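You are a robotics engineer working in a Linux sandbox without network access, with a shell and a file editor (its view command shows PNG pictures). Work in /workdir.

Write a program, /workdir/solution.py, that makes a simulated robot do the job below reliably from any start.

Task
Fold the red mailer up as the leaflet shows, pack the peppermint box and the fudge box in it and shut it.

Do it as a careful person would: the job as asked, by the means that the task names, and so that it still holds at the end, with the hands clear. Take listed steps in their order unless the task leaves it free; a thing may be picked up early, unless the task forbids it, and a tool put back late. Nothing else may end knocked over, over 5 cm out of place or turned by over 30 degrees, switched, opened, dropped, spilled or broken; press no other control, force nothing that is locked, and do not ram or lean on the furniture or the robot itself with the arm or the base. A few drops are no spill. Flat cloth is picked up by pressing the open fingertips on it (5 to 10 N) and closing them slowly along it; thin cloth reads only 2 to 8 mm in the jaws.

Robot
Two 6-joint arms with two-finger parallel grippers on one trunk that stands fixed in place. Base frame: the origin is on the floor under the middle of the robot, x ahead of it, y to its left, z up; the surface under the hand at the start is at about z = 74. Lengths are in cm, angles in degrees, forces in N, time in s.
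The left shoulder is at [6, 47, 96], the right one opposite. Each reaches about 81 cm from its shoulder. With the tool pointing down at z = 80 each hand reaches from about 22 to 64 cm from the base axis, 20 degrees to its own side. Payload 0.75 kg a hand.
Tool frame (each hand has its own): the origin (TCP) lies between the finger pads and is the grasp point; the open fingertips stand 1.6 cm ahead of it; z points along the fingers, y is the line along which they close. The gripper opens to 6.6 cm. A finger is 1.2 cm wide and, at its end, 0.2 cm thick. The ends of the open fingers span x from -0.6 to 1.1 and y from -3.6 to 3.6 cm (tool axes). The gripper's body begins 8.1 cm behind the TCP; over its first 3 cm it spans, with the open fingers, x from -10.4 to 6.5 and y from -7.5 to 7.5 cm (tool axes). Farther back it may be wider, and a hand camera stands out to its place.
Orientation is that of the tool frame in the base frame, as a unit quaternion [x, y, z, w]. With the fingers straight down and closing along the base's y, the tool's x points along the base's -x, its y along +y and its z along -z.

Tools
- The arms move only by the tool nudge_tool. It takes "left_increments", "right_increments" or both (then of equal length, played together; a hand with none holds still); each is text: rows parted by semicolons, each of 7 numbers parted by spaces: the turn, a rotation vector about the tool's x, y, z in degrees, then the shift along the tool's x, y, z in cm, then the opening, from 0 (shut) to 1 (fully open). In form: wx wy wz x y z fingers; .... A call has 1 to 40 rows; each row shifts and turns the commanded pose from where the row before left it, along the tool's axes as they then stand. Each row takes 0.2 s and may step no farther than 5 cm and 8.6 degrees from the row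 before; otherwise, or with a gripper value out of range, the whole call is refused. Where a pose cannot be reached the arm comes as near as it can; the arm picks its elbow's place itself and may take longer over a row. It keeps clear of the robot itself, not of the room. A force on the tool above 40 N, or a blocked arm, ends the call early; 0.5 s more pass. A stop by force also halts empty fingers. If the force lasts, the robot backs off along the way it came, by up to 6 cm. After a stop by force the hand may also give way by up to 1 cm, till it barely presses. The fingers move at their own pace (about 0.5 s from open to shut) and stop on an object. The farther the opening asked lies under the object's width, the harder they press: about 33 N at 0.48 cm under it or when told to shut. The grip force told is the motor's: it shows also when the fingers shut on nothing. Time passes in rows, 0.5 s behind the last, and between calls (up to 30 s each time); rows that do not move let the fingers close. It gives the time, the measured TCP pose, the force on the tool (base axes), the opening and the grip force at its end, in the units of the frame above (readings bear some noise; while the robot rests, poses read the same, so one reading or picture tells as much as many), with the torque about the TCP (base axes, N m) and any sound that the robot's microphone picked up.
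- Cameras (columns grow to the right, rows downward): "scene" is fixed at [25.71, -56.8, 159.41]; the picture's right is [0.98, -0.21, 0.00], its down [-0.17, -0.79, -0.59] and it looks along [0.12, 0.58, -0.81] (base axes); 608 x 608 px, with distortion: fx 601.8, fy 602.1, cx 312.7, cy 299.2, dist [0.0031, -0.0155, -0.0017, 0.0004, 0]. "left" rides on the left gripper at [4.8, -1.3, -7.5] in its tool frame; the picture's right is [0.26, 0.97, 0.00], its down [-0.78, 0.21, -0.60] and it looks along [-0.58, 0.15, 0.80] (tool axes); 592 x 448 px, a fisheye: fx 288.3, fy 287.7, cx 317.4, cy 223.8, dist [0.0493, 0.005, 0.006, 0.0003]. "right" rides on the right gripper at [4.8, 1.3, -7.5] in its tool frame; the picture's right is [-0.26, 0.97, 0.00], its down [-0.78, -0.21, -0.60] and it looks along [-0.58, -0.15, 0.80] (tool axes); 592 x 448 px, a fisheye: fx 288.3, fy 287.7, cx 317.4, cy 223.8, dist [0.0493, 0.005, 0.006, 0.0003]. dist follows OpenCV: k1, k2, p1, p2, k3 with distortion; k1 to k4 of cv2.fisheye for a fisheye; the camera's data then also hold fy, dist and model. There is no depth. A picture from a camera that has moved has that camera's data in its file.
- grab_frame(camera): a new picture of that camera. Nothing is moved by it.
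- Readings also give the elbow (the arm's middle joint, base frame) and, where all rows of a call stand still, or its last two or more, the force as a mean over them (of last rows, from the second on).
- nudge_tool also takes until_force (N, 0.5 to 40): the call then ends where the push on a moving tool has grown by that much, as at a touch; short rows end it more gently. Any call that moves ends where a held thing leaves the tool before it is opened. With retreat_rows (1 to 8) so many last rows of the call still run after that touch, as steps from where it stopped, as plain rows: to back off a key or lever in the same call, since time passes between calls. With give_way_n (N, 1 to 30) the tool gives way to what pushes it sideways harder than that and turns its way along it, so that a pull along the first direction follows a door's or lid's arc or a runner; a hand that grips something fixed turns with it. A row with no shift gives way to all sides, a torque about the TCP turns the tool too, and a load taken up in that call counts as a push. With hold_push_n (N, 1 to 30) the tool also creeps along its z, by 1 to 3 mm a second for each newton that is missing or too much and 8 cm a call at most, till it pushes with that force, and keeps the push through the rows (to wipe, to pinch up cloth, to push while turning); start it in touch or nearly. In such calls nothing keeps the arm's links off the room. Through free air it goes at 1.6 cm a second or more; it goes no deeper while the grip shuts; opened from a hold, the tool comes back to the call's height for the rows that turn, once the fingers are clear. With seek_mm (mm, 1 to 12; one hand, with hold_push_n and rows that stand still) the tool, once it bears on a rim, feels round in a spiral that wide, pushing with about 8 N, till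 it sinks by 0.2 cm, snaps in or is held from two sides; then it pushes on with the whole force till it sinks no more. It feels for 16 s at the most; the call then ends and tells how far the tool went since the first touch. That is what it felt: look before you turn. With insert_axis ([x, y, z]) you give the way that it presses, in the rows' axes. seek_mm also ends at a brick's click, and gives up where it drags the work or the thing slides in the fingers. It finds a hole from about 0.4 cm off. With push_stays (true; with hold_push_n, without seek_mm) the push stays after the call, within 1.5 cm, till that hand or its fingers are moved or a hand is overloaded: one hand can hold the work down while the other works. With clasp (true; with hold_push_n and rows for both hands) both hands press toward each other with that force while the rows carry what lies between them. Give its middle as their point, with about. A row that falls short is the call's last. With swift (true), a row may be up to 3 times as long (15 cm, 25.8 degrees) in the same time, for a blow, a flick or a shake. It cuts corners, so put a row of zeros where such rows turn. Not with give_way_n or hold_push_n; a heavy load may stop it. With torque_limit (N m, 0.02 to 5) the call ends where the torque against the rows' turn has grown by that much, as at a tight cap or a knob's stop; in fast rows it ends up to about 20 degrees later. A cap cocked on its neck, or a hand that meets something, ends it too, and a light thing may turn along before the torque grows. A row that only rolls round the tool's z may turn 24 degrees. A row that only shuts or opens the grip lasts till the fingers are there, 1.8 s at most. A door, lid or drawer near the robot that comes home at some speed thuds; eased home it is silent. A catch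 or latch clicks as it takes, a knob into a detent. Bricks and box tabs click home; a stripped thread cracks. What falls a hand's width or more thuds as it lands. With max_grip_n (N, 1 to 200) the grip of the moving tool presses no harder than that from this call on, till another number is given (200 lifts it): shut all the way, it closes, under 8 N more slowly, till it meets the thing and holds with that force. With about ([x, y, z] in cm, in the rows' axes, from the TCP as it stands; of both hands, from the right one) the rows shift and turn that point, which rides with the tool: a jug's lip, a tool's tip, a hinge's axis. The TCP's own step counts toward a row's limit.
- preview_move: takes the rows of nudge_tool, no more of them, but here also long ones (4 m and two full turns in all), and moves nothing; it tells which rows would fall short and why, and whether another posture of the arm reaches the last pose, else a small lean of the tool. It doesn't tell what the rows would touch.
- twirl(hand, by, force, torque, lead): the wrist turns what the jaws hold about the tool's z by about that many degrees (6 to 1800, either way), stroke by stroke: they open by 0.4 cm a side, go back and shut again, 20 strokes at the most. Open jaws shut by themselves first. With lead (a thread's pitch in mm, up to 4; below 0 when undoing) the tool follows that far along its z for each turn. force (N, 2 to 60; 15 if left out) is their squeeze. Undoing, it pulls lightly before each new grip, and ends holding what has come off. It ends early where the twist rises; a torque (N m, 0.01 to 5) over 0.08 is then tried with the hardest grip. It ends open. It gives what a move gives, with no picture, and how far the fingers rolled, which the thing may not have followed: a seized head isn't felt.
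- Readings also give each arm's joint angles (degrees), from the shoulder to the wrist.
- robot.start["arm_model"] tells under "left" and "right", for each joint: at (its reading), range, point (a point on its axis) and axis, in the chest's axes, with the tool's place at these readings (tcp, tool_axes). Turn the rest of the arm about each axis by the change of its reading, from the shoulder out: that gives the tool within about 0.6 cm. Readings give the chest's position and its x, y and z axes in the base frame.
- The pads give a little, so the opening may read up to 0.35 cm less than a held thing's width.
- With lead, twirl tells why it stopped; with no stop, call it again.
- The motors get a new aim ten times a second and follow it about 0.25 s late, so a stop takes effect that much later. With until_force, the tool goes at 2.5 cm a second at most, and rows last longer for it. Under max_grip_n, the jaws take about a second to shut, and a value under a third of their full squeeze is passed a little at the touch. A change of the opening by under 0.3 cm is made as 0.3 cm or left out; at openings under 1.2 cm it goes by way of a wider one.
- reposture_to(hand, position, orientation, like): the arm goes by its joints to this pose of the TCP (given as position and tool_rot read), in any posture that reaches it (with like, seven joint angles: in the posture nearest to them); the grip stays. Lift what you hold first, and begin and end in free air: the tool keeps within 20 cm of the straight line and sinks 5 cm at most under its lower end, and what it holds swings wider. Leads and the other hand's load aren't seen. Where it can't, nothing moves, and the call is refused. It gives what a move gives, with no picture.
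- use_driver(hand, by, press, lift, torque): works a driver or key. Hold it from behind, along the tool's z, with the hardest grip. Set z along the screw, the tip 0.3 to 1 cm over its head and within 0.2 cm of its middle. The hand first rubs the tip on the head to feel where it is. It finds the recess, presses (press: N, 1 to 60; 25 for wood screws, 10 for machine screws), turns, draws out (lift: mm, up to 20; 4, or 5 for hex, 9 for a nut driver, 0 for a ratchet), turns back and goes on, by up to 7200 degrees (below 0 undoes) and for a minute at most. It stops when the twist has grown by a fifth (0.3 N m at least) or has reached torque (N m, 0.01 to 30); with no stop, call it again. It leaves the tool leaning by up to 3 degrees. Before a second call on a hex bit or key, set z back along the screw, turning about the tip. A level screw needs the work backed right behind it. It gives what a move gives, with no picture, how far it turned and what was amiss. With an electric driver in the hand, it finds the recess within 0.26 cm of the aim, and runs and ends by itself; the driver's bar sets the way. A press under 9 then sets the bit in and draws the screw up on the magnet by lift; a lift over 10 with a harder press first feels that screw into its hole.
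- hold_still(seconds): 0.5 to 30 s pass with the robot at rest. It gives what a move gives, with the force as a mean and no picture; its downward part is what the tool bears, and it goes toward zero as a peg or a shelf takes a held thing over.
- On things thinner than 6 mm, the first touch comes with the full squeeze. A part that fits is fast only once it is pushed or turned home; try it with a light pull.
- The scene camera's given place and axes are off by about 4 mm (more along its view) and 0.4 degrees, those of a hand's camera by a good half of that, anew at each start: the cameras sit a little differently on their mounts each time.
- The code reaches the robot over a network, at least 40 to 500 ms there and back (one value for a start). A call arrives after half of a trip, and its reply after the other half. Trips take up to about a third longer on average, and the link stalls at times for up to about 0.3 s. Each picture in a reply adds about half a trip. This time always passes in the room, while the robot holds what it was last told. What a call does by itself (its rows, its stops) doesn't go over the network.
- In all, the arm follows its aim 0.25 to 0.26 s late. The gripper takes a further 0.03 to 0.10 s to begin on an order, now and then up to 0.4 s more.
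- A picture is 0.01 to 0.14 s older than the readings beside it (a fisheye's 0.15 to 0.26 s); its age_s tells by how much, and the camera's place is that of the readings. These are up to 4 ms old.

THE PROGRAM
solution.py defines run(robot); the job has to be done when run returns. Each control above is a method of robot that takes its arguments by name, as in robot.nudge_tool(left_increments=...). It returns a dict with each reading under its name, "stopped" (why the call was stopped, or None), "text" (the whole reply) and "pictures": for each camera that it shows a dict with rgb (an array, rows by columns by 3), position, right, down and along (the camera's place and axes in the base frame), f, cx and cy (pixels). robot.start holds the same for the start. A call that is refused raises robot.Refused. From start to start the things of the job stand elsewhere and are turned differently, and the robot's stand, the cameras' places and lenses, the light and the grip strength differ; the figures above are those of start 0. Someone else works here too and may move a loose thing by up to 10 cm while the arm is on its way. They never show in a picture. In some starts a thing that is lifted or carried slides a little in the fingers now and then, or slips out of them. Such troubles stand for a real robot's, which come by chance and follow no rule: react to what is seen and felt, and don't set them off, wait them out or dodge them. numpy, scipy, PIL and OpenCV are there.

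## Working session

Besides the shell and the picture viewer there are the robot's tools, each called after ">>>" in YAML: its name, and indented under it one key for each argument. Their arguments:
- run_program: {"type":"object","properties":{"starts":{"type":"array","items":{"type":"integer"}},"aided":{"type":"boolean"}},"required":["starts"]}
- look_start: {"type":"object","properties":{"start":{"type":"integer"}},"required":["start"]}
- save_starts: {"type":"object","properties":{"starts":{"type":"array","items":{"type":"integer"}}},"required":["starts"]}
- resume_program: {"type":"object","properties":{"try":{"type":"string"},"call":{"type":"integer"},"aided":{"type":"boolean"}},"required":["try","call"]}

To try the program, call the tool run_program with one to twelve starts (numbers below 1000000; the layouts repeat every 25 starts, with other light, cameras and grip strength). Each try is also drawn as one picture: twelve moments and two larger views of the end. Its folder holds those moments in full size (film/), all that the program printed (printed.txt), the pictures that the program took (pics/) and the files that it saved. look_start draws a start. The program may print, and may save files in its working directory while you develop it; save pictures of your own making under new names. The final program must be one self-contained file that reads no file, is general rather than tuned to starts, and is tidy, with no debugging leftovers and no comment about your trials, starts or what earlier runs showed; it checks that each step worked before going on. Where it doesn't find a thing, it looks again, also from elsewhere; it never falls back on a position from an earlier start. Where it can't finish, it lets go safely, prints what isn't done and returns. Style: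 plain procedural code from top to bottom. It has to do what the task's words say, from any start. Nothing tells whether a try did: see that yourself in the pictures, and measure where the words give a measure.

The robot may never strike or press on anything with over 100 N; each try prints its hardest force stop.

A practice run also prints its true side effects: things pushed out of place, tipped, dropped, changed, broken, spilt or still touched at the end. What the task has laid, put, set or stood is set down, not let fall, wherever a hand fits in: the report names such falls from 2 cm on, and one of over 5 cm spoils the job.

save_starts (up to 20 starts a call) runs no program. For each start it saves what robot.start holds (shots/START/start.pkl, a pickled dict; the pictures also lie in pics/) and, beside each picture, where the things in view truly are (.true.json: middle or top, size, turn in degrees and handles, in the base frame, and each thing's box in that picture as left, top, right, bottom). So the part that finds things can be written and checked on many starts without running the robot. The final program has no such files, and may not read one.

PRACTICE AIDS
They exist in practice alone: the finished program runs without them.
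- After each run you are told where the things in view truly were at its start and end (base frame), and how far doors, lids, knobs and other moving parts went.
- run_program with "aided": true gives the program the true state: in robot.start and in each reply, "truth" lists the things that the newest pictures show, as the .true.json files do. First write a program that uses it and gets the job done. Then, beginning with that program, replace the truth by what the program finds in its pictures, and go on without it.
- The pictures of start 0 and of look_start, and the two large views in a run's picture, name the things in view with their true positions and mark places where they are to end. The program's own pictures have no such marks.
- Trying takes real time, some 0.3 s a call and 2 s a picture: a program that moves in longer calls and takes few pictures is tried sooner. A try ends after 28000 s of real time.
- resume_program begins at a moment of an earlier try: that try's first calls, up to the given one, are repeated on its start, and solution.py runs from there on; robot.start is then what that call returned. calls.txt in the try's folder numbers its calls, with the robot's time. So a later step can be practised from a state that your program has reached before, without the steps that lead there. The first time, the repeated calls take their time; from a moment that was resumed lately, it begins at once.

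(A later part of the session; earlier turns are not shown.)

```bash
cd /workdir && sed -n 20,84p runs/081_start109/log.txt | cut -c1-260; sed -n 160,182p runs/081_start109/calls.txt | cut -c1-260
```

```text
arc M(0.4,-0.0,0.2,y1,t0) lbe=43 |l 8.7,12.3,3.8 e0.0,0.7,-0.5 f31 w1.85 
pushed M(0.4,-0.0,0.2,y1,t0) lbe=172 |l 8.6,3.8,1.9 e0.3,0.0,0.3 f23 |r 8.9,-3.2,0.5 e0.3,-0.3,-0.0 f15 
fit 0.94 [32.3 -3.1 -2.2] M(-0.0,0.2,y1) 
== ear1 done, call 130, t=217 M(-0.0,0.2,0.2,y1,t0) lbe=100 |l 4.6,13.2,14.4 e0.1,-0.1,0.4 f7 |r 4.8,-12.7,14.1 e0.3,-0.0,0.1 f13 
closed M(0.2,0.4,0.2,y1,t0) lbe=100 |r 8.7,-13.2,0.3 e0.4,-1.0,0.1 f21 w2.48 
arc M(0.2,0.4,0.2,y2,t0) lbe=100 rbe=49 |r 8.7,-12.0,4.2 e0.0,-0.5,-0.1 f15 w1.51 
pushed M(0.2,0.4,0.2,y2,t0) lbe=100 rbe=172 |l 8.6,3.2,0.5 e0.2,0.3,-0.0 f15 |r 8.5,-3.9,1.8 e0.2,-0.1,0.3 f23 
fit 0.94 [32.6 -2.8 -1.3] M(-0.1,0.2,y1) 
== ear2 done, call 161, t=289 M(-0.1,0.2,0.2,y1,t0) lbe=100 rbe=100 |l 5.0,12.6,13.9 e0.0,0.0,-0.1 f15 |r 4.6,-13.4,14.1 e-0.0,-0.0,0.1 f7 
ODD 167 {'stops so far': '1, the hardest at 40 N', 'stopped in row 22 (right hand)': 'the force on the tool passed its limit at 40 N (the readings are from after the stop); the commanded pose is now the measured one'}
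RETRY tip_up an arm was blocked
RETRY tip up
ODD 168 {'stops so far': '1, the hardest at 40 N'}
ODD 169 {'stops so far': '1, the hardest at 40 N'}
ODD 170 {'stops so far': '1, the hardest at 40 N'}
ODD 171 {'stops so far': '1, the hardest at 40 N'}
posture [ 35.  66.  13.  18. 121.  43.]
RETRY back_off the right arm cannot take the posture needed
ODD 172 {'stops so far': '1, the hardest at 40 N'}
ODD 173 {'stops so far': '1, the hardest at 40 N'}
fit 0.93 [32.5 -2.9 -1.2] M(-0.1,0.2,y1) 
ODD 177 {'stops so far': '1, the hardest at 40 N'}
ODD 178 {'stops so far': '1, the hardest at 40 N'}
ODD 179 {'stops so far': '1, the hardest at 40 N'}
ODD 180 {'stops so far': '1, the hardest at 40 N'}
ODD 181 {'stops so far': '1, the hardest at 40 N'}
ODD 182 {'stops so far': '1, the hardest at 40 N'}
ODD 183 {'stops so far': '1, the hardest at 40 N'}
ODD 184 {'stops so far': '1, the hardest at 40 N'}
ODD 185 {'stops so far': '1, the hardest at 40 N'}
pinched M(-0.0,0.1,0.2,y1,t0) lbe=100 rbe=91 |l -4.3,2.6,0.6 e0.1,-0.1,-0.0 f12 |r 8.8,-9.5,2.9 e0.1,-0.1,0.1 f13 w0.20 
ODD 187 {'stops so far': '1, the hardest at 40 N'}
ODD 188 {'stops so far': '1, the hardest at 40 N'}
raised M(-0.0,0.1,0.4,y1,t2) B=78 F=2 lbe=100 rbe=90 |l -4.3,2.6,0.6 e0.1,-0.1,0.0 f12 |r 3.5,-9.5,4.2 e0.3,-0.0,0.7 f5 w0.19 
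ODD 191 {'stops so far': '1, the hardest at 40 N'}
ODD 192 {'stops so far': '1, the hardest at 40 N'}
ODD 193 {'stops so far': '1, the hardest at 40 N'}
ODD 194 {'stops so far': '1, the hardest at 40 N'}
ODD 195 {'stops so far': '1, the hardest at 40 N'}
tipped 49 M(1.6,0.7,5.3,y1,t46) B=38 F=1 L=6 T=1 lbe=100 rbe=89 |l -10.8,1.3,14.9 e-0.1,-0.1,0.0 f10 w6.36 |r 9.0,-9.1,3.6 e0.2,0.4,0.9 f23 w0.19 
ODD 199 {'stops so far': '1, the hardest at 40 N'}
ODD 200 {'stops so far': '1, the hardest at 40 N'}
pinched M(1.5,0.7,5.2,y1,t45) B=37 F=12 L=6 lbe=100 rbe=89 |l -4.1,1.1,11.9 e0.3,-0.3,0.2 f17 w0.26 |r 9.0,-9.1,3.6 e0.2,0.4,0.9 f18 w0.19 
ODD 202 {'stops so far': '1, the hardest at 40 N'}
ODD 203 {'stops so far': '1, the hardest at 40 N'}
ODD 204 {'stops so far': '1, the hardest at 40 N'}
carried M(0.0,1.0,0.9,y1,t7) B=38 F=83 lbe=100 rbe=89 |l -5.3,1.4,4.9 e0.1,0.0,0.1 f10 w0.22 |r 5.3,-34.4,12.0 e-0.3,0.2,0.3 f16 
ODD 206 {'stops so far': '1, the hardest at 40 N'}
ODD 207 {'stops so far': '1, the hardest at 40 N'}
ODD 208 {'stops so far': '1, the hardest at 40 N'}
ODD 209 {'stops so far': '1, the hardest at 40 N'}
carried M(0.0,0.8,0.1,y1,t0) B=7 F=141 lbe=100 lfe=-7 rbe=89 rfe=-7 |l -2.8,1.2,2.4 e-0.1,-0.2,0.4 f28 w0.27 |r 5.3,-34.4,12.2 e-0.2,0.2,0.4 f9 
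ODD 211 {'stops so far': '1, the hardest at 40 N'}
held M(0.0,0.9,0.1,y1,t0) F=147 lbe=100 lfe=-25 rbe=89 rfe=-25 |l -2.6,1.2,2.1 e0.1,-0.2,0.1 f17 w0.19 |r 5.4,-34.5,12.5 e-0.1,0.2,0.8 f3 
ODD 214 {'stops so far': '1, the hardest at 40 N'}
held M(0.0,0.9,0.1,y1,t0) F=148 lbe=100 lfe=-27 rbe=89 rfe=-27 |l -2.6,1.2,2.1 e0.1,-0.2,0.1 f21 w0.19 |r 5.4,-34.5,12.7 e-0.1,0.2,0.9 f4 
ODD 217 {'stops so far': '1, the hardest at 40 N'}
carried M(-0.3,1.0,0.3,y1,t1) B=10 F=87 lbe=100 lfe=-13 rbe=89 rfe=-13 |l -5.9,1.4,3.7 e-0.1,0.0,0.1 f21 w0.19 |r -0.7,-30.7,12.7 e-0.1,0.2,0.9 f2 
ODD 219 {'stops so far': '1, the hardest at 40 N'}
ODD 220 {'stops so far': '1, the hardest at 40 N'}
ODD 221 {'stops so far': '1, the hardest at 40 N'}
ODD 222 {'stops so far': '1, the hardest at 40 N'}
ODD 223 {'stops so far': '1, the hardest at 40 N'}
== front done, call 226, t=497 M(-0.8,1.4,0.2,y1,t0) B=11 F=86 lbe=100 lfe=-13 rbe=89 rfe=-13 |l -6.4,1.6,3.6 e-0.2,0.2,0.0 f13 w0.19 |r -0.7,-30.7,12.7 e-0.1,0.2,1.0 f2 
ODD 227 {'stops so far': '1, the hardest at 40 N'}
160 287.6 s grab_frame
161 288.9 s hold_still
162 292.9 s nudge_tool
163 294.6 s nudge_tool
164 295.8 s nudge_tool
165 297.7 s nudge_tool
166 299.5 s nudge_tool
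167 305.0 s nudge_tool
168 305.9 s nudge_tool
169 307.5 s nudge_tool
170 309.2 s nudge_tool
171 310.5 s nudge_tool
172 311.8 s nudge_tool
173 316.5 s nudge_tool
174 317.6 s hold_still
175 317.7 s grab_frame
176 317.9 s grab_frame
177 322.7 s nudge_tool
178 324.3 s nudge_tool
179 325.6 s nudge_tool
180 327.4 s nudge_tool
181 329.7 s nudge_tool
182 334.7 s nudge_tool
```

```bash
cd /workdir && cat src/f_fold.py
```

```text
# ---------------------------------------------------------------- the back ears
FLAT_PLACE = A([31.2, -4, -2 * RAD])


def lift_ear(hand):
    """Bends a flat back ear up: one fingertip, set on the table, closes onto the cut edge and carries it up."""
    outward, R = A([0., SIDE[hand], 0]), leaning(hand, 7)
    outside = stance((8.3, SIDE[hand] * 15.5, 0), R, 1, SIDE[hand])
    move(hand, shifted(outside, 8 * UP), shifted(outside, 1.5 * UP))
    settle(hand, tries=1)
    move(hand, shifted(outside, 0.6 * UP), step=0.3)
    move(hand, shifted(outside, -0.2 * UP), step=0.1)
    set_grip(hand, 0, squeeze=15)
    state('closed', [hand])
    start, opening = where(hand)[0], max(width(hand) / (2 * JAW) - 0.2, 0.1)
    S['arm'][hand]['opening'] = opening
    ways = [np.cos(a) * outward + np.sin(a) * UP for a in np.linspace(4, 48, 12) * RAD]
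    move(hand, *[(start + 5.38 * (way - outward), R, opening, -8 * way) for way in ways], step=0.16, squeeze=7)
    state('arc', [hand])
    set_grip(hand, 1)
    move(hand, shifted(aimed(hand), 2.7 * outward), step=1)


def lay_ear_over(hand):
    """Goes under a lifted back ear and lays it right over, so that it springs back to upright."""
    s, ear = SIDE[hand], hand + ' back ear'

    def at(angle, reach=3.9):
        point = on_panel(ear, (8.3, s * (EAR + reach), 0), **{ear: angle})
        return stance(point, leaning(hand, np.interp(angle, [50, 130], [45, 25])), 0.6, s)
    hold_down(other(hand), 8.3, -s * 3, 22)
    if S['fold'][ear] < 15:
        lift_ear(hand)
    move(hand, at(22, 8), at(7, 7))
    move(hand, at(9, 5), at(18, 4.2), *map(at, np.linspace(30, 174, 17)), step=0.6)
    state('pushed')
    wait(3)
    move(hand, *map(at, np.linspace(174, 75, 10)), step=0.8)
    move(hand, drawn_back(aimed(hand), 9))
    lift_off(other(hand), by=12)


def fold_back_ear(hand):
    ear = hand + ' back ear'
    for attempt in range(5):
        drag_to(FLAT_PLACE, 2.5)
        if not tried(lay_ear_over, hand):
            withdraw(*HANDS)
        locate(HANDS, OVER_BLANK, (), angles_of(ear, 0, 10, 20, 35, 55, 100))
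        if S['fold'][ear] == 100:
            return
        note('RETRY', ear, S['fold'][ear])
    raise Trouble('the %s does not fold' % ear)


def lay_out():
    """Slides the blank to where both hands can work on it."""
    locate(HANDS, OVER_BLANK)
    drag_to(FLAT_PLACE, 1)


# ---------------------------------------------------------------- the front wall
PINCH_HEIGHT = 4.1


def ear_grip(hand, angle, lag, shallow=0):
    """The stance that pinches a folded back ear with the back wall at an angle; the hand leans by that less lag."""
    ear = hand + ' back ear'
    point = on_panel(ear, (8.7, SIDE[hand] * (EAR + 2.7), CARD / 2), back=angle, floor=0, **{ear: 90})
    return drawn_back(stance(point, ry((lag - angle) * RAD) @ leaning(hand, 0)), shallow)


def swing_back_wall(hand, start, end, *grip):
    move(hand, *[ear_grip(hand, angle, *grip) for angle in np.linspace(start, end, 19)], step=0.5)


def front_grip(hand, tip, angle, height=PINCH_HEIGHT):
    """The stance that pinches the front wall from its top edge, with the floor tipped up by some angle."""
    s = SIDE[hand]
    R = tool([np.cos(4 * RAD), -s * np.sin(4 * RAD), 0], [0, 0, s])
    return riding('front', stance((-FLOOR - height, s * 1.4, CARD / 2), R), floor=tip, front=angle)


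def front_approach(hand, tip, short, opening):
    """The hand short of the tipped, unfolded front wall, steep enough to clear the robot's platform."""
    point = on_panel('front', (-FLOOR - PINCH_HEIGHT - short, SIDE[hand] * 1.4, CARD / 2), floor=tip, front=0)
    return stance(point, front_grip(hand, 63, 0)[1], opening)


def tip_up(hand):
    """Creases the back wall by its ear, then lays it down again, which tips floor and front wall off the table."""
    helper, start = other(hand), S['fold']['back']
    hold_down(helper, -4.5, SIDE[helper] * 3, 30)
    move(hand, drawn_back(ear_grip(hand, start, 30), 7, 0.8))
    if not pinch(hand, ear_grip(hand, start, 30), 1):
        return False
    swing_back_wall(hand, start, 85, 30)
    state('raised')
    wait(15)
    swing_back_wall(hand, 85, 46, 30)
    lift_off(helper, by=12)
    move(helper, front_approach(helper, 42, 6.6, 1))
    swing_back_wall(hand, 46, -2, 30)
    return pinches(hand, 1)


def take_front_wall(hand):
    for attempt in range(3):
        scan(look(hand), [{'floor': tip, 'back': tip} for tip in range(26, 58)])
        tip = S['fold']['floor']
        state('tipped %d' % tip)
        move(hand, front_approach(hand, tip, 3.6, 0.75), front_approach(hand, tip, 0, 0.75), step=1.2)
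        set_grip(hand, 0)
        state('pinched')
        if pinches(hand, 1):
            return True
        note('RETRY front pinch')
        set_grip(hand, 0.75)
        move(hand, front_approach(hand, 42, 6.6, 1), step=1.2)
    return False


def overfold_front_wall(hand):
    """Bends the front wall far over, so that it stays nearly upright, and holds the mailer by it."""
    helper, s, tip = other(hand), SIDE[hand], S['fold']['floor']
    set_grip(helper, 0.8)
    move(helper, shifted(aimed(helper), 6 * UP), shifted(aimed(helper), [0, -s * 16, 9]))
    settle(helper)

    def carry(keys, height, press):
        steps = [key for a, b in zip(keys, keys[1:]) for key in np.linspace(a, b, 6)[1:]]
        move(hand, *[shifted(carried(front_grip(hand, *key[:2], height), key[2:]), 0, -press * UP) for key in steps],
             step=0.6)
        place_mailer(*keys[-1][2:])
        state('carried')
        if not pinches(hand, 1):
            raise Trouble('the front wall slipped out of the fingers')
    near, there = (30.5, s * 5, s * 8 * RAD), (36, s * 2, s * 10 * RAD)
    carry([(tip - 4, 67 - tip, *mailer_place()), (25, 58, 32, *near[1:]), (8, 84, *near), (3, 90, *near)],
          PINCH_HEIGHT, 0)
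    set_down(hand, 5)
    height = where(hand)[0][2] - CARD / 2
    carry([(0, 93, *near), (0, 125, *near), (0, 148, *near)], height, 3)
    for force in (8, 11):
        tried(move, hand, shifted(aimed(hand), 0, -force * UP))
        wait(30)
        state('held')
    carry([(0, 148, *near), (2, 105, *near), (2, 100, *there), (0, 88, *there)], height, 0)
    S['fold'].update(floor=0, front=88, back=18)
    grip = shifted(aimed(hand), 0, -3 * UP)
    leaned = [pivoted(grip, drawn_back(grip, 0.8)[0], rx(-s * lean * RAD)) for lean in (0, 26, 23)]
    move(hand, *leaned, squeeze=8)
    move(hand, leaned[-1], squeeze=200)
    set_down(hand, 3)


def fold_front_wall():
    for attempt in range(3):
        if tried(tip_up, 'right') and tried(take_front_wall, 'left'):
            return overfold_front_wall('left')
        note('RETRY tip up')
        withdraw(*HANDS)
        S['fold']['floor'] = 0
        locate(HANDS, OVER_BLANK, (), angles_of('back', *range(0, 50, 4)))
        drag_to(FLAT_PLACE, 2.5)
    raise Trouble('the front wall cannot be taken')


# ---------------------------------------------------------------- the front ears and the back wall
BACK_UPRIGHT = 86


def sweep_and_clamp(hand, path, point):
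    """One finger of the open gripper sweeps a tab round; closing then clamps it against its wall, at a point."""
    move(hand, path[0], step=1.2)
    move(hand, *path[1:], step=0.6)
    state('swept')
    move(hand, stance(point, path[0][1]), step=0.4, squeeze=10)
    set_grip(hand, 0)
    state('clamped')
    return pinches(hand, 2)


def ear_sweep(hand):
    return [stance((u, SIDE[hand] * v, 3), leaning(hand, 30, 0, 90), 0.85, -SIDE[hand])
            for u, v in ((-8.6, 12.6), (-6.3, 12.6), (-3.6, 12.2), (-2, 10.2), (-1.9, 8), (-2.6, 6.5))]


def clamp_front_ear(hand):
    s = SIDE[hand]
    for attempt in range(3):
        move(hand, shifted(ear_sweep(hand)[0], [3, s * 4, 10], opening=1))
        check(hand, ('front', 'back'))
        move(hand, shifted(ear_sweep(hand)[0], [0, s * 2, 4]))
        if tried(sweep_and_clamp, hand, ear_sweep(hand), (-5.45, s * 6.5, 3)):
            S['fold'][hand + ' front ear'] = 172
            return
        note('RETRY front ear')
        withdraw(hand)
    raise Trouble('the %s front ear does not fold' % hand)


def leave_front_ear(hand):
    """Lets a clamped ear spring back along the inner finger, while the outer one keeps the front wall upright."""
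    s, R = SIDE[hand], ear_sweep(hand)[0][1]
    for v, opening in ((6.5, 0.48), (8, 0.59), (10.2, 0.58)):
        move(hand, stance((-FLOOR - CARD / 2, s * v, 3), R, opening, s), step=0.3)
    move(hand, shifted(aimed(hand), [-1, s * 5, 10], opening=1))
    S['fold'][hand + ' front ear'] = 100


def raise_back_wall(hand):
    """Turns the back wall upright by its ear, with the hand's camera clear of the front wall.

    A wall that lies too low for such a grip is first bent up and let go, so that it comes to rest higher."""
    def grip(lean):
        return min(S['fold']['back'] + lean, 57), 0.7
    for attempt in range(6):
        move(hand, drawn_back(ear_grip(hand, S['fold']['back'], *grip(15)), 7.3, 1))
        check(hand, ('back', hand + ' back ear'), angles_of('back', *range(8, 90, 6)))
        back = S['fold']['back']
        if tried(pinch, hand, ear_grip(hand, back, *grip(26)), 1):
            if back > 29 - 3 * attempt:
                swing_back_wall(hand, back, BACK_UPRIGHT, *grip(26))
                move(hand, shifted(aimed(hand), -0.2 * UP), step=0.1)
                S['fold'].update({'back': BACK_UPRIGHT, hand + ' back ear': 90})
                state('back upright')
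                return
            swing_back_wall(hand, back, back + 60, *grip(26))
            state('back bent')
            wait(15)
            swing_back_wall(hand, back + 60, 35, *grip(26))
            S['fold']['back'] = 32
        back_off(hand, 8)
    raise Trouble('the %s back ear cannot be taken' % hand)


def stand_back_wall(hand):
    """Folds the far front ear in, and raises the back wall while that ear is held."""
    helper = other(hand)
    clamp_front_ear(helper)
    back_off(hand, 7)
    raise_back_wall(hand)
    leave_front_ear(helper)
    check(helper, ('front', 'back', helper + ' front ear', helper + ' back ear'), angles_of('back', *range(46, 100, 6)))
    keep_back_wall(hand)


def fit_back_wall(views):
    """Takes on the back wall's angle that most edges agree with: upright, if that does about as well."""
    place, fits = mailer_place(), []
    for angle in range(BACK_UPRIGHT, 39, -12):
        place_mailer(*place)
        S['fold']['back'] = angle
        count = fit_mailer(views, ('back',)).sum() + 10 * (angle == BACK_UPRIGHT)
        fits.append((count, S['fold']['back'], *mailer_place()))
    _, S['fold']['back'], *place = max(fits)
    place_mailer(*place)


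def keep_back_wall(hand):
    """Keeps the held back wall just short of upright, clear of the side wall's top, as the other hand sees it."""
    for attempt in range(3):
        fit_back_wall(look(other(hand)))
        belief('back seen')
        miss = BACK_UPRIGHT - S['fold']['back']
        if pinches(hand, 1) and 22 < np.arcsin(aimed(hand)[1][0, 2]) / RAD + miss < 41:
            if abs(miss) > 1.2:
                move(hand, pivoted(aimed(hand), A([FLOOR, 0, CARD / 2]), ry(-miss * RAD)), step=0.2)
            S['fold']['back'] = BACK_UPRIGHT
            return
        note('RETRY back wall', miss)
        back_off(hand, 8)
        S['fold']['back'] = 40
        raise_back_wall(hand)
    raise Trouble('the back wall does not stand')


# ---------------------------------------------------------------- the side walls
# Angles of the outer wall, the top strip and the inner wall in the shapes that a side wall rests in.
FLAT, LIFTED, STANDING, HALF_ROLLED, CLOSED = (0, 0, 0), (22, 2, 1), (48, 5, 3), (52, 36, 72), (90, 88, 92)
# Angles of the inner wall as it is rolled down, and how far from its crease the finger is then.
ROLL = (30, 5.1), (48, 5.4), (62, 5.5)


def side_creases(hand, shape):
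    return {hand + ' ' + name: angle for name, angle in zip(('outer', 'top', 'inner'), shape)}


def on_side(hand, shape, u, reach):
    """A point on the outer face of an inner wall."""
    return on_panel(hand + ' inner', (u, SIDE[hand] * (16.8 + reach), 0), **side_creases(hand, shape))


def start_side(hand):
    """Goes under a side wall while the other hand tips the mailer, and bends it up until it stays standing."""
    s, helper = SIDE[hand], other(hand)

    def at(outer, bend, lean):
        R = ry(-np.interp(outer, [35, 88], [0, 22]) * RAD) @ leaning(hand, lean)
        return stance(on_side(hand, (outer, bend, bend), -2, 4.4), R, 0.6, s)
    under, grip = stance([-2, s * 22, 0.6], leaning(hand, 45), 0.6, s), aimed(helper)
    path = [at(*key) for key in ((8, 4, 45), (20, 5, 45), (35, 7, 45), (55, 8, 40), (75, 9, 30), (88, 14, 20))]
    move(hand, shifted(under, [0, s * 4, 7]), shifted(under, [0, s * 3.5, 0.5]))
    move(helper, shifted(pivoted(grip, A([0, -s * SIDE_WALL, 0]), rx(s * 5 * RAD)), 0.2 * UP), step=0.3)
    try:
        settle(hand, tries=1)
        move(hand, shifted(under, [0, s * 2, 0]), under, path[0], step=0.6)
        state('under')
    finally:
        move(helper, grip, step=0.3)
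    move(hand, *path[1:], step=0.6)
    state('pushed')
    wait(3)
    move(hand, *path[:1:-1], step=1)
    move(hand, shifted(aimed(hand), [0, s * 4, 7]))


def rolling(hand, shape, reach=4.8, backed=False):
    """The stance with the inner finger on the inner wall, and the outer one wide open or backing the outer wall."""
    point = on_side(hand, shape, 0, reach)
    opening = (SIDE_WALL + 0.5 - abs(point[1])) / (2 * JAW) if backed else 1
    return stance(point, wall_grip(hand, 0, 0, 14)[1], opening, SIDE[hand])


def roll_side(hand):
    """Pushes a standing side wall upright and rolls its inner wall over the ears."""
    first = shifted(rolling(hand, (42, 3, 3)), [0, SIDE[hand] * 2.5, 0])
    move(hand, shifted(first, 7 * UP), first)
    settle(hand, tries=2)
    shapes = (60, 7, 7), (75, 9, 9), (88, 15, 12), (89, 45, 12), (88, 70, 12), (88, 95, 12)
    move(hand, *[rolling(hand, shape) for shape in shapes], step=0.6)
    move(hand, *[rolling(hand, (88, 95, inner), reach) for inner, reach in ROLL], step=0.6)
    close_side(hand)


def roll_side_again(hand):
    """Pushes a half rolled side wall upright with the outer finger, so that the inner one comes onto it."""
    s = SIDE[hand]
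    outside, inside = (ry(-14 * RAD) @ leaning(hand, 24, 0, roll) for roll in (218, 204))
    move(hand, stance((0, s * 19, 12), outside, 1, -s), stance((0, s * 18, 4.5), outside, 1, -s))
    settle(hand, tries=1)
    move(hand, stance((0, s * 10.3, 5.2), inside, 0.9, -s), step=0.5)
    state('upright')
    move(hand, *[rolling(hand, (88, 95, inner), reach, True) for inner, reach in ((12, 4.6), *ROLL)], step=0.25)
    close_side(hand)


def close_side(hand):
    """Draws the inner wall's foot across the floor, pinches the double wall and strokes its tabs into their slots."""
    s, R = SIDE[hand], wall_grip(hand, 0, 0, 14)[1]
    state('rolled')
    for v, opening in ((7.4, 0.6), (7.72, 0.4), (8.04, 0.3), (8.36, 0.2), (8.54, 0.2)):
        move(hand, stance((0, s * v, 1.2), R, min(opening, aimed(hand)[2]), s), step=0.25, squeeze=200)
    state('drawn')
    move(hand, stance((0, s * EAR, 1.2), R), step=0.25, squeeze=10)
    wait(1)
    state('pinched g%.0f' % S['reading'][hand + '_grip_force'])
    for force in (12, 17, 22, 24):
        if S['clicks'] or where(hand)[0][2] < 0.6:
            break
        move(hand, pressing(hand, force), step=0.05, squeeze=10)
        wait(0.5)
        state('stroked %d' % S['clicks'])
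    move(hand, pressing(hand, 0))
    v = where(hand)[0][1]
    set_grip(hand, 0.5)
    move(hand, stance((0.3, v, 9), R, 0.5), step=1)
    state('released')


def press_side(hand):
    """Presses on the top of a closed side wall, which takes its tabs home."""
    top = stance((-1, SIDE[hand] * 9.3, 6.7), ry(-22 * RAD) @ leaning(hand, 0, 0, 90))
    move(hand, shifted(top, 2.5 * UP))
    settle(hand, tries=2)
    move(hand, shifted(top, 0.8 * UP), step=0.6)
    move(hand, shifted(top, -0.1 * UP), step=0.15)
    for force in (10, 18, 24):
        move(hand, pressing(hand, force), step=0.05)
        state('pressed %d' % S['clicks'])
    wait(2)
    lift_off(hand)


def fold_side(hand, keep_hold):
    """Folds a side wall, step by step as it is seen to stand, until its tabs have clicked and are pressed home."""
    steps = {FLAT: start_side, LIFTED: start_side, STANDING: roll_side, HALF_ROLLED: roll_side_again,
             CLOSED: press_side}
    S['clicks'], presses, clicked = 0, 0, False
    for attempt in range(10):
        move(hand, shifted(aimed(hand), max(13 - aimed(hand)[0][2], 0) * UP, opening=1), viewing(hand, *OVER_CORNER))
        check(hand, (), [side_creases(hand, shape) for shape in steps])
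        shape = tuple(S['fold'][name] for name in side_creases(hand, FLAT))
        state('seen %s' % (shape,))
        if shape == CLOSED and (clicked and presses or presses == 3):
            S['fold'].update({hand + ' front ear': 90, hand + ' back ear': 90})
            return
        if shape != CLOSED:
            keep_hold(other(hand))
        clicked = S['clicks'] > 0
        if not tried(steps[shape], hand):
            withdraw(hand)
        presses = presses + 1 if shape == CLOSED else 0
    raise Trouble('the %s side wall does not lock' % hand)


def keep_side_wall(hand):
    if not pinches(hand, 2):
        note('RETRY side hold')
        withdraw(hand)
        locate([hand], OVER_CORNER)
        take_wall(hand, 0, 3, 14)


def hand_over(hand):
    """Takes the mailer by the finished side wall, turns it for the other hand, and has that fold its front ear."""
    helper = other(hand)
    take_wall(hand, 0, 3, 14)
    back_off(helper, 7)
    move(helper, shifted(aimed(helper), [0, SIDE[helper] * 6, 6]))
    carry_to(hand, A([38, SIDE[hand] * 2, SIDE[hand] * 9 * RAD]))
    keep_side_wall(hand)
    S['fold'][helper + ' back ear'] = 95
    clamp_front_ear(helper)
    wait(3)
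    leave_front_ear(helper)


def set_out_for_packing(hand):
    carry_to(hand, PACKING_PLACE)
    back_off(hand, 9)
    stand_by(*HANDS)
```

```bash
cd /workdir && cat src/b_move.py
```

```text
# ---------------------------------------------------------------- moving
# A stance is (point between the fingertips, tool axes, opening, push) in the mailer's frame:
# origin under the middle of its floor, u toward the lid, v to the left, z up.
STIFFNESS = A([280, 430, 700, 90, 180, 50]) / RAD
LOWEST, HIGHEST = A([-170, -100, 20, -170, 7, -170]) * RAD, A([170, 68, 172, 170, 122, 170]) * RAD
LAG_UP = A([0.2, 0.7, 0.5, 0.2, 0.25, 0.2]) * RAD
LAG_DOWN = A([-0.2, -1.15, -0.55, -0.3, -0.28, -0.15]) * RAD
DOWN = np.diag([-1., 1, -1])


def read_pose(hand):
    r = S['reading']
    return A(r[hand + '_position'], float), Rot.from_quat(r[hand + '_tool_rot']).as_matrix()


def read_joints(hand):
    return joints_for(hand, *read_pose(hand))


def width(hand):
    return S['reading'][hand + '_width']


def set_up(robot):
    start = robot.start
    S.update(robot=robot, reading=dict(start), origin=A([0., 0, 74]), axes=np.eye(3), shoulder={}, arm={},
             scene_shift=np.zeros(6), fold=dict.fromkeys(PANELS, 0), sweets={}, clicks=0)
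    for hand in HANDS:
        S['shoulder'][hand] = A(start['arm_model'][hand]['point'][1]) + np.round(start['chest position'], 1)
        S['arm'][hand] = dict(offset=np.zeros(6), mount=np.zeros(6), up=LAG_UP.copy(), down=LAG_DOWN.copy(),
                              opening=1.0)
    take_readings_as_aim()


def take_readings_as_aim():
    for hand in HANDS:
        S['arm'][hand].update(sent=read_pose(hand), aim=read_joints(hand), driven=read_joints(hand), way=np.zeros(6),
                              push=np.zeros(3))


def stance_of(hand, q):
    arm = S['arm'][hand]
    p, R = chain(hand, q + arm['offset'])[:2]
    return S['axes'].T @ (p + TIP * R[:, 2] - S['origin']), S['axes'].T @ R, arm['opening'], arm['push']


def where(hand):
    return stance_of(hand, read_joints(hand))


def aimed(hand):
    return stance_of(hand, S['arm'][hand]['aim'])


def motor_angles(hand, p, R):
    R = S['axes'] @ R
    q = joints_for(hand, S['origin'] + S['axes'] @ p - TIP * R[:, 2], R) - S['arm'][hand]['offset']
    if np.any(q < LOWEST) or np.any(q > HIGHEST):
        note('posture', np.round(q / RAD))
        raise Trouble('the %s arm cannot take the posture needed' % hand)
    return q


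def row_to(hand, q, opening, push):
    """The row that takes the joints to q, led by their friction and by the wanted push."""
    arm = S['arm'][hand]
    p, R = chain(hand, q)[:2]
    bend = jacobian(hand, q, p + TIP * R[:, 2])[:3].T @ (S['axes'] @ push) / STIFFNESS
    arm['way'] = np.clip(arm['way'] + (q + bend - arm['driven']) / (0.06 * RAD), -1, 1)
    lead = arm['down'] + (arm['up'] - arm['down']) * (arm['way'] + 1) / 2
    p, R = chain(hand, q + lead + bend)[:2]
    p0, R0 = arm['sent']
    w, d = turn_of(R0.T @ R), R0.T @ (p - p0)
    w, d = w / max(1, np.linalg.norm(w) / (8.4 * RAD)), d / max(1, np.linalg.norm(d) / 4.9)
    arm.update(sent=(p0 + R0 @ d, R0 @ turned(w)), aim=q, driven=q + bend, opening=opening, push=push)
    return ' '.join('%.4f' % x for x in (*w / RAD, *d, np.clip(opening, 0, 1)))


def heed(reply):
    """Keeps a reply's readings and counts the clicks heard."""
    S['reading'].update(reply)
    S['clicks'] += (reply.get('heard') or '').count('click')
    note_heard(reply)
    return reply


def wait(seconds):
    heed(S['robot'].hold_still(seconds=seconds))


def send(rows, **options):
    """Plays rows. False if the arm fell short or a held thing left it; being blocked is trouble."""
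    for first in range(0, max(map(len, rows.values())), 40):
        increments = {hand + '_increments': ';'.join(rows[hand][first:first + 40]) for hand in rows}
        reply = heed(S['robot'].nudge_tool(**increments, **options))
        note_call(reply, rows)
        if reply['stopped'] or 'out of reach' in reply['text']:
            take_readings_as_aim()
            if reply['stopped'] and 'left the tool' not in reply['stopped']:
                raise Trouble('an arm was blocked')
            return False
    return True


def between(hand, a, b, t):
    """Joint angles part of the way from a to b: the wrist turns evenly while the fingertips go straight."""
    point = (1 - t) * stance_of(hand, a)[0] + t * stance_of(hand, b)[0]
    q = a + t * (b - a)
    for _ in range(3):
        tip = stance_of(hand, q)[0]
        q[:3] += np.linalg.solve(jacobian(hand, q, S['origin'] + S['axes'] @ tip)[:3, :3], S['axes'] @ (point - tip))
    return q


def move_together(paths, step=2.5, squeeze=None):
    """Takes each hand through its list of stances, all of one length, by at most step cm a row."""
    angles = {hand: [S['arm'][hand]['aim']] + [motor_angles(hand, *st[:2]) for st in paths[hand]] for hand in paths}
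    paths = {hand: [aimed(hand)] + paths[hand] for hand in paths}
    rows = {hand: [] for hand in paths}
    for leg in range(max(map(len, paths.values())) - 1):
        n = int(np.ceil(max(max(np.linalg.norm(paths[hand][leg + 1][0] - paths[hand][leg][0]) / step, 0.5,
                                np.linalg.norm(angles[hand][leg + 1] - angles[hand][leg]) / (5.5 * RAD))
                            for hand in paths) - 1e-6))
        for hand in paths:
            a, b = paths[hand][leg:leg + 2]
            for t in np.arange(1, n + 1) / n:
                q = between(hand, *angles[hand][leg:leg + 2], t)
                rows[hand].append(row_to(hand, q, a[2] + t * (b[2] - a[2]), a[3] + t * (b[3] - a[3])))
    return send(rows, **({} if squeeze is None else {'max_grip_n': squeeze}))


def move(hand, *path, **options):
    return move_together({hand: list(path)}, **options)


def settle(*hands, tries=0):
    """In free air: relearns each joint's lag and, so many times, closes what is left of the way."""
    for attempt in range(tries + 1):
        rows = {}
        for hand in hands:
            arm, q = S['arm'][hand], read_joints(hand)
            miss = arm['aim'] - q
            lag = joints_for(hand, *arm['sent']) - q
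            clipped = (lag < LAG_DOWN - 1.2 * RAD) | (lag > LAG_UP + 1.2 * RAD)
            if clipped.any():
                lag = np.where(clipped, np.clip(lag, arm['down'], arm['up']), lag)
                arm['sent'] = chain(hand, q + lag)[:2]
            for key, sign in (('up', 1), ('down', -1)):
                arm[key] = arm[key] + (sign * arm['way'] > 0.99) * 0.8 * np.clip(lag - arm[key], -0.01, 0.01)
            if np.linalg.norm(where(hand)[0] - aimed(hand)[0]) > 0.08 and attempt < tries:
                arm['way'] = np.where(np.abs(miss) > 0.04 * RAD, np.sign(miss), arm['way'] * 0.9)
                rows[hand] = [row_to(hand, arm['aim'], arm['opening'], arm['push'])]
        if not rows:
            return
        send(rows)


# ---------------------------------------------------------------- stances
def tool(z, y):
    """Tool axes with the fingers along z, closing as nearly along y as can be."""
    z = unit(z)
    y = unit(A(y) - z * (A(y) @ z))
    return np.stack([np.cross(y, z), y, z], 1)


def leaning(hand, lean, swing=0, roll=0):
    """Tool axes leaning in from the hand's own side, swung forward about z and rolled about the fingers."""
    s = SIDE[hand]
    return rz(s * swing * RAD) @ rx(-s * lean * RAD) @ DOWN @ rz(-s * roll * RAD)


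def stance(point, R, opening=0.0, finger=0, push=(0, 0, 0)):
    """The stance that has the tip of one finger (+1, -1 along the tool's y; 0: between them) at point."""
    return A(point, float) - finger * JAW * opening * R[:, 1], R, opening, A(push, float)


def from_base(point, R, opening):
    """The stance for a point given by the base's x and y and the height over the table."""
    return stance(S['axes'].T @ (A(point) - [*S['origin'][:2], 0]), S['axes'].T @ R, opening)


def shifted(st, by, push=(0, 0, 0), opening=None):
    return st[0] + by, st[1], st[2] if opening is None else opening, A(push, float)


def drawn_back(st, by, opening=None):
    return shifted(st, -by * st[1][:, 2], opening=opening)


def pivoted(st, pivot, R):
    return pivot + R @ (st[0] - pivot), R @ st[1], st[2], st[3]


def pressing(hand, force):
    """The stance that stays where the hand is and presses down."""
    return (*where(hand)[:3], -force * UP)
```

```bash
cd /workdir && ls runs/081_start109 | head -30; ls runs/081_start109/pics | sed -n 1,200p | tr '\n' ' ' | cut -c1-2500; echo; grep -n "^16[0-9] \|^17[0-9] \|^18[0-9] " runs/081_start109/calls_log.txt | cut -c1-300
```

```text
calls.txt
calls_log.txt
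ck_1037.1.pkl
ck_1093.2.pkl
ck_1170.3.pkl
ck_119.4.pkl
ck_1232.0.pkl
ck_1360.6.pkl
ck_147.1.pkl
ck_217.2.pkl
ck_288.9.pkl
ck_43.5.pkl
ck_497.1.pkl
ck_592.0.pkl
ck_792.4.pkl
ck_841.8.pkl
ck_961.7.pkl
ck_976.9.pkl
film
film.png
log.txt
pics
printed.txt
solution.py
v_fit_1005.pkl
v_fit_1029.pkl
v_fit_1063.pkl
v_fit_1085.pkl
v_fit_1125.pkl
v_fit_1167.pkl
000_left.json 000_left.png 000_right.json 000_right.png 000_scene.json 000_scene.png 003_left.json 003_left.png 004_right.json 004_right.png 008_left.json 008_left.png 009_right.json 009_right.png 012_left.json 012_left.png 013_right.json 013_right.png 017_left.json 017_left.png 018_right.json 018_right.png 022_left.json 022_left.png 023_right.json 023_right.png 027_left.json 027_left.png 028_right.json 028_right.png 032_left.json 032_left.png 033_right.json 033_right.png 035_scene.json 035_scene.png 037_scene.json 037_scene.png 042_scene.json 042_scene.png 043_left.json 043_left.png 044_right.json 044_right.png 048_left.json 048_left.png 054_left.json 054_left.png 057_scene.json 057_scene.png 064_scene.json 064_scene.png 069_scene.json 069_scene.png 070_left.json 070_left.png 071_right.json 071_right.png 075_right.json 075_right.png 081_right.json 081_right.png 084_scene.json 084_scene.png 091_scene.json 091_scene.png 095_scene.json 095_scene.png 099_left.json 099_left.png 100_right.json 100_right.png 112_left.json 112_left.png 113_right.json 113_right.png 116_scene.json 116_scene.png 129_scene.json 129_scene.png 133_scene.json 133_scene.png 139_scene.json 139_scene.png 148_left.json 148_left.png 149_right.json 149_right.png 151_scene.json 151_scene.png 165_scene.json 165_scene.png 168_scene.json 168_scene.png 174_scene.json 174_scene.png 183_left.json 183_left.png 184_right.json 184_right.png 186_scene.json 186_scene.png 202_left.json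 202_left.png 203_right.json 203_right.png 214_scene.json 214_scene.png 217_scene.json 217_scene.png 226_left.json 226_left.png 227_scene.json 227_scene.png 230_scene.json 230_scene.png 234_scene.json 234_scene.png 239_scene.json 239_scene.png 243_scene.json 243_scene.png 247_scene.json 247_scene.png 249_scene.json 249_scene.png 256_scene.json 256_scene.png 260_right.json 260_right.png 264_scene.json 264_scene.png 267_scene.json 267_scene.png 272_left.json 272_left.png 276_scene.json 276_scene.png 278_scene.json 278_scene.png 285_left.json 285_left.png 290_scene.json 290_scene.png 293_scene.json 293_scene.png 299_right.json 299_right.png 301_right.json 301_right.png 303_scene.json 303_scene.png 307_right.json 307_right.png 308_scene.json 308_scene.png 310_right.json 310_right.png 315_scene.json 315_scene.png 318_scene.json 318_scene.png 324_right.json 324_right.png 325_scene.json 325_scene.png 327_right.json 327_right.png 334_scene.json 334_scene.png 340_scene.json 340_scene.png 343_scene.json 343_scene.png 346_scene.json 34

84:162 293 {'l': 17} [ 0.2  0.4  0.6  0.9 -0.4  0.1] [ 0.4 -1.2 -0.2  0.1  0.4 -0.5] 
85:163 295 {'l': 5} [ 0.3  0.4  0.2  1.8 -0.6 -1.5] [ 0.4 -1.2 -0.1  0.2  0.3 -0.6] 
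86:164 296 {'l': 3} [ 0.1  0.5 -0.3  1.1 -0.1 -0.9] [ 0.4 -1.1 -0.1  0.1  0.4 -0.5] 
87:165 298 {'l': 6} [ 0.2  0.9 -0.3  1.  -0.3 -0.8] [ 0.4 -1.1 -0.1  0.1  0.3 -0.6] 
88:166 300 {'l': 6} [-0.   1.5  0.9 -0.   0.3 -0.1] [ 0.3 -1.1 -0.1  0.2  0.4 -0.5] 
89:167 305 {'r': 22} [ 0.   1.5  0.9 -0.1  0.1 -0.1] [ 0.5  2.6  0.4 -0.1 -0.2 -0.7] {'stops so far': '1, the hardest at 40 N', 'stopped in row 22 (right hand)': 'the force on the tool passed its limit at 40 N (the readings are from after the stop); the commanded pose is now the measured one'}
90:168 306 {'l': 1} [ 0.  -0.7  0.2 -0.3 -0.1  0.7] [ 0.  -0.3  1.3 -0.1 -0.5 -0.1] {'stops so far': '1, the hardest at 40 N'}
91:169 308 {'l': 5} [-0.3 -1.5  0.6  0.3  0.2 -0.2] [ 0.  -0.6  2.  -0.2 -0.9 -0.2] {'stops so far': '1, the hardest at 40 N'}
92:170 309 {'l': 5} [-0.2 -1.3 -0.5  0.2  0.   0.2] [-0.  -0.4  1.9 -0.1 -0.8 -0.2] {'stops so far': '1, the hardest at 40 N'}
93:171 310 {'r': 1} [-0.2 -1.1 -0.4  0.1 -0.1  0.1] [ 0.2 -1.2  0.8 -0.  -0.2 -0.2] {'stops so far': '1, the hardest at 40 N'}
94:172 312 {'r': 3} [-0.1 -1.1 -0.3  0.2 -0.2  0. ] [-0.2 -1.7 -0.2 -0.1  0.5 -0.1] {'stops so far': '1, the hardest at 40 N'}
95:173 316 {'l': 20, 'r': 20} [-0.2  0.9 -0.7 -0.4  0.2  0.1] [ 0.2 -1.2  0.2  0.4 -0.1 -0.2] {'stops so far': '1, the hardest at 40 N'}
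96:177 323 {'l': 18} [ 0.   1.   0.1  0.3 -0.   0.2] [ 0.1 -1.  -0.1  0.3  0.1  0. ] {'stops so far': '1, the hardest at 40 N'}
97:178 324 {'l': 5} [ 0.   1.1 -0.2  1.1 -0.2 -0.9] [ 0.1 -1.  -0.1  0.3  0.1 -0. ] {'stops so far': '1, the hardest at 40 N'}
98:179 326 {'l': 3} [-0.   0.9 -0.4  1.1 -0.1 -0.9] [ 0.1 -1.  -0.1  0.3  0.1 -0. ] {'stops so far': '1, the hardest at 40 N'}
99:180 327 {'l': 6} [-0.   1.1 -0.4  1.2 -0.3 -0.9] [ 0.  -0.9 -0.2  0.3  0.2 -0.1] {'stops so far': '1, the hardest at 40 N'}
100:181 330 {'l': 8} [ 0.1  1.7  0.6 -1.1  0.2  0.7] [ 0.  -0.9 -0.2  0.4  0.2 -0.1] {'stops so far': '1, the hardest at 40 N'}
101:182 335 {'r': 22} [ 0.1  1.7  0.6 -1.1  0.2  0.7] [ 0.3  1.1 -1.9 -0.   1.   0.3] {'stops so far': '1, the hardest at 40 N'}
102:183 337 {'r': 8} [ 0.1  1.7  0.6 -1.1  0.2  0.7] [ 0.2 -2.4  1.1  0.2 -0.4 -0.4] {'stops so far': '1, the hardest at 40 N'}
103:184 338 {'r': 1} [ 0.1  1.7  0.6 -1.1  0.2  0.7] [ 0.2 -1.3  1.  -0.  -0.3  0.1] {'stops so far': '1, the hardest at 40 N'}
104:185 339 {'r': 1} [ 0.1  1.7  0.5 -1.1  0.2  0.7] [ 0.3 -1.   0.7  0.1 -0.1  0.3] {'stops so far': '1, the hardest at 40 N'}
105:187 348 {'r': 46} [ 0.   1.7  0.6 -0.6  0.3  0.1] [  5.8   6.8   2.6 -14.   10.6  18.8] {'stops so far': '1, the hardest at 40 N'}
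106:188 350 {'r': 46} [ 0.   1.7  0.5 -0.6  0.3  0.1] [ 0.3  1.3  0.5  1.1 -0.4 -0.6] {'stops so far': '1, the hardest at 40 N'}
```

```bash
cd /workdir && cat src/e_hold.py; cat src/h_run.py
```

```text
# ---------------------------------------------------------------- holding and shifting the mailer
def set_grip(hand, opening, squeeze=200):
    return move(hand, shifted(aimed(hand), 0, opening=opening), squeeze=squeeze)


def pinches(hand, layers):
    """Whether one layer of card, or a double one, is between the shut fingers."""
    return 0.08 < width(hand) < 0.45 if layers == 1 else 0.5 < width(hand) < 1.1


def pinch(hand, grip, layers, opening=0.8):
    """Comes at a grip along the fingers and shuts them; tells whether the card is in them."""
    move(hand, drawn_back(grip, 4, opening), drawn_back(grip, 0, opening), step=1.2)
    settle(hand, tries=1)
    move(hand, grip, squeeze=200)
    state('pinched')
    return pinches(hand, layers)


def back_off(hand, by, opening=0.8):
    set_grip(hand, opening)
    move(hand, drawn_back(aimed(hand), by), step=1.2)


def withdraw(*hands):
    """Lets go and leaves the mailer, wherever a step broke off."""
    for hand in hands:
        tried(back_off, hand, 6, np.clip(width(hand) / (2 * JAW) + 0.2, 0.7, 1))
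        here = aimed(hand)
        tried(move, hand, shifted(here, [0, SIDE[hand] * 2, max(14 - here[0][2], 0)], opening=1))


def stand_by(*hands):
    """Raises the hands and takes them to their own sides."""
    move_together({hand: [shifted(aimed(hand), max(16 - aimed(hand)[0][2], 0) * UP, opening=1),
                          from_base((28, SIDE[hand] * 35, 20), DOWN, 1)] for hand in hands}, step=3.5, squeeze=200)


def press_down(stances, force):
    """Sets shut fingertips down on their points from above and keeps them pressed there."""
    for height, step in ((1.2, 2.5), (0.45, 0.3), (-0.1, 0.1)):
        move_together({hand: [shifted(st, height * UP)] for hand, st in stances.items()}, step=step)
    move_together({hand: [pressing(hand, force)] for hand in stances}, step=0.05)


def set_down(hand, force):
    """Lowers what is held until the table bears it."""
    for _ in range(3):
        move(hand, pressing(hand, force), step=0.1)


def lift_off(*hands, by=3):
    move_together({hand: [shifted(where(hand), 0), shifted(where(hand), UP)] for hand in hands}, step=0.5)
    move_together({hand: [shifted(aimed(hand), (by - 1) * UP)] for hand in hands})


def hold_down(hand, u, v, lean):
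    st = stance([u, v, CARD + 0.1], leaning(hand, lean, 0, 90))
    move(hand, shifted(st, 8 * UP))
    press_down({hand: st}, 8)


def carried(st, place):
    """A stance as it will be when the mailer has been taken to a place (x, y, angle)."""
    R = S['axes'].T @ rz(place[2])
    return S['axes'].T @ (A([*place[:2], S['origin'][2]]) - S['origin']) + R @ st[0], R @ st[1], st[2], R @ st[3]


def drag(goal):
    """Slides the flat mailer toward a place under two fingertips."""
    u, v = (8.5, 12.3) if S['fold']['left back ear'] + S['fold']['right back ear'] < 10 else (2, 12.5)
    press_down({hand: stance([u, SIDE[hand] * v, CARD + 0.05], S['axes'].T @ leaning(hand, 25)) for hand in HANDS}, 7)
    places = np.linspace(mailer_place(), goal, 6)[1:]
    move_together({hand: [(carried(aimed(hand), place)[0], *aimed(hand)[1:]) for place in places] for hand in HANDS},
                  step=0.8)
    lift_off(*HANDS)
    place_mailer(*goal)


def is_at(place, slack):
    return np.all(np.abs(mailer_place() - place) < slack * A([0.8, 1.2, 2.5 * RAD]))


def drag_to(place, slack):
    for attempt in range(6):
        if is_at(place, slack + attempt / 3):
            return
        if not tried(drag, place):
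            withdraw(*HANDS)
        locate(HANDS, OVER_BLANK)
    raise Trouble('the mailer does not slide')


def wall_grip(hand, u, z, lean, opening=0.0):
    """The stance that pinches a double side wall, leaning back and with its bulky side away from the lid."""
    return stance([u, SIDE[hand] * EAR, z], ry(-lean * RAD) @ leaning(hand, 0, 0, 180), opening)


def take_wall(hand, u=-1.2, z=4, lean=34):
    grip = wall_grip(hand, u, z, lean)
    for attempt in range(3):
        move(hand, drawn_back(grip, 7, 0.6))
        if tried(pinch, hand, grip, 2, 0.6):
            return
        withdraw(hand)
        locate([hand], OVER_CORNER)
    raise Trouble('the %s side wall cannot be taken' % hand)


def carry_to(hand, place):
    """Takes the mailer, held by a wall, to another place just above the table; tells whether it is still held."""
    path = [carried(shifted(aimed(hand), 0.4 * UP), key) for key in np.linspace(mailer_place(), place, 6)]
    move(hand, *path, shifted(path[-1], -0.4 * UP), step=0.7)
    place_mailer(*place)
    return pinches(hand, 2)


def fetch(hand, viewpoint, place, slack):
    """Makes sure that the folded mailer stands at a place, and leaves the hand at a viewpoint."""
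    for attempt in range(4):
        locate([hand], viewpoint, ('lid',))
        if is_at(place, slack + attempt / 2):
            return
        take_wall(hand)
        tried(carry_to, hand, place)
        back_off(hand, 8)
    raise Trouble('the mailer cannot be brought within reach')


# ---------------------------------------------------------------- the job
STEPS = (('finding the mailer', survey),
         ('making room', clear_room),
         ('laying the blank out', lay_out),
         ('folding the left back ear', fold_back_ear, 'left'),
         ('folding the right back ear', fold_back_ear, 'right'),
         ('raising the front wall', fold_front_wall),
         ('raising the back wall', stand_back_wall, 'left'),
         ('locking the right side wall', fold_side, 'right', keep_back_wall),
         ('folding the left front ear', hand_over, 'right'),
         ('locking the left side wall', fold_side, 'left', keep_side_wall),
         ('setting the mailer out', set_out_for_packing, 'right'),
         ('packing the peppermint box', pack, 'peppermint box', CARD),
         ('packing the fudge box', pack, 'fudge box', CARD + SWEETS['peppermint box'][0][2]),
         ('folding the flap', fold_flap, 'left'),
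         ('folding the wings', fold_wings, 'left'),
         ('shutting the lid', shut, 'left'))


def let_go():
    """Sets down a box that is still held, lets go of the mailer and takes the hands clear."""
    for hand in HANDS:
        for name in SWEETS:
            if aimed(hand)[2] == 0 and holds(hand, name):
                tried(take_back, hand, name)
    withdraw(*HANDS)
    tried(stand_by, *HANDS)


def run(robot):
    set_up(robot)
    for number, (_, step, *args) in enumerate(STEPS):
        try:
            step(*args)
        except (Trouble, robot.Refused) as trouble:
            let_go()
            print('Stopped: %s. Not done: %s.' % (trouble, ', '.join(left[0] for left in STEPS[number:])))
            return
    tried(stand_by, *HANDS)
    print('The mailer is folded, packed and shut.')
```

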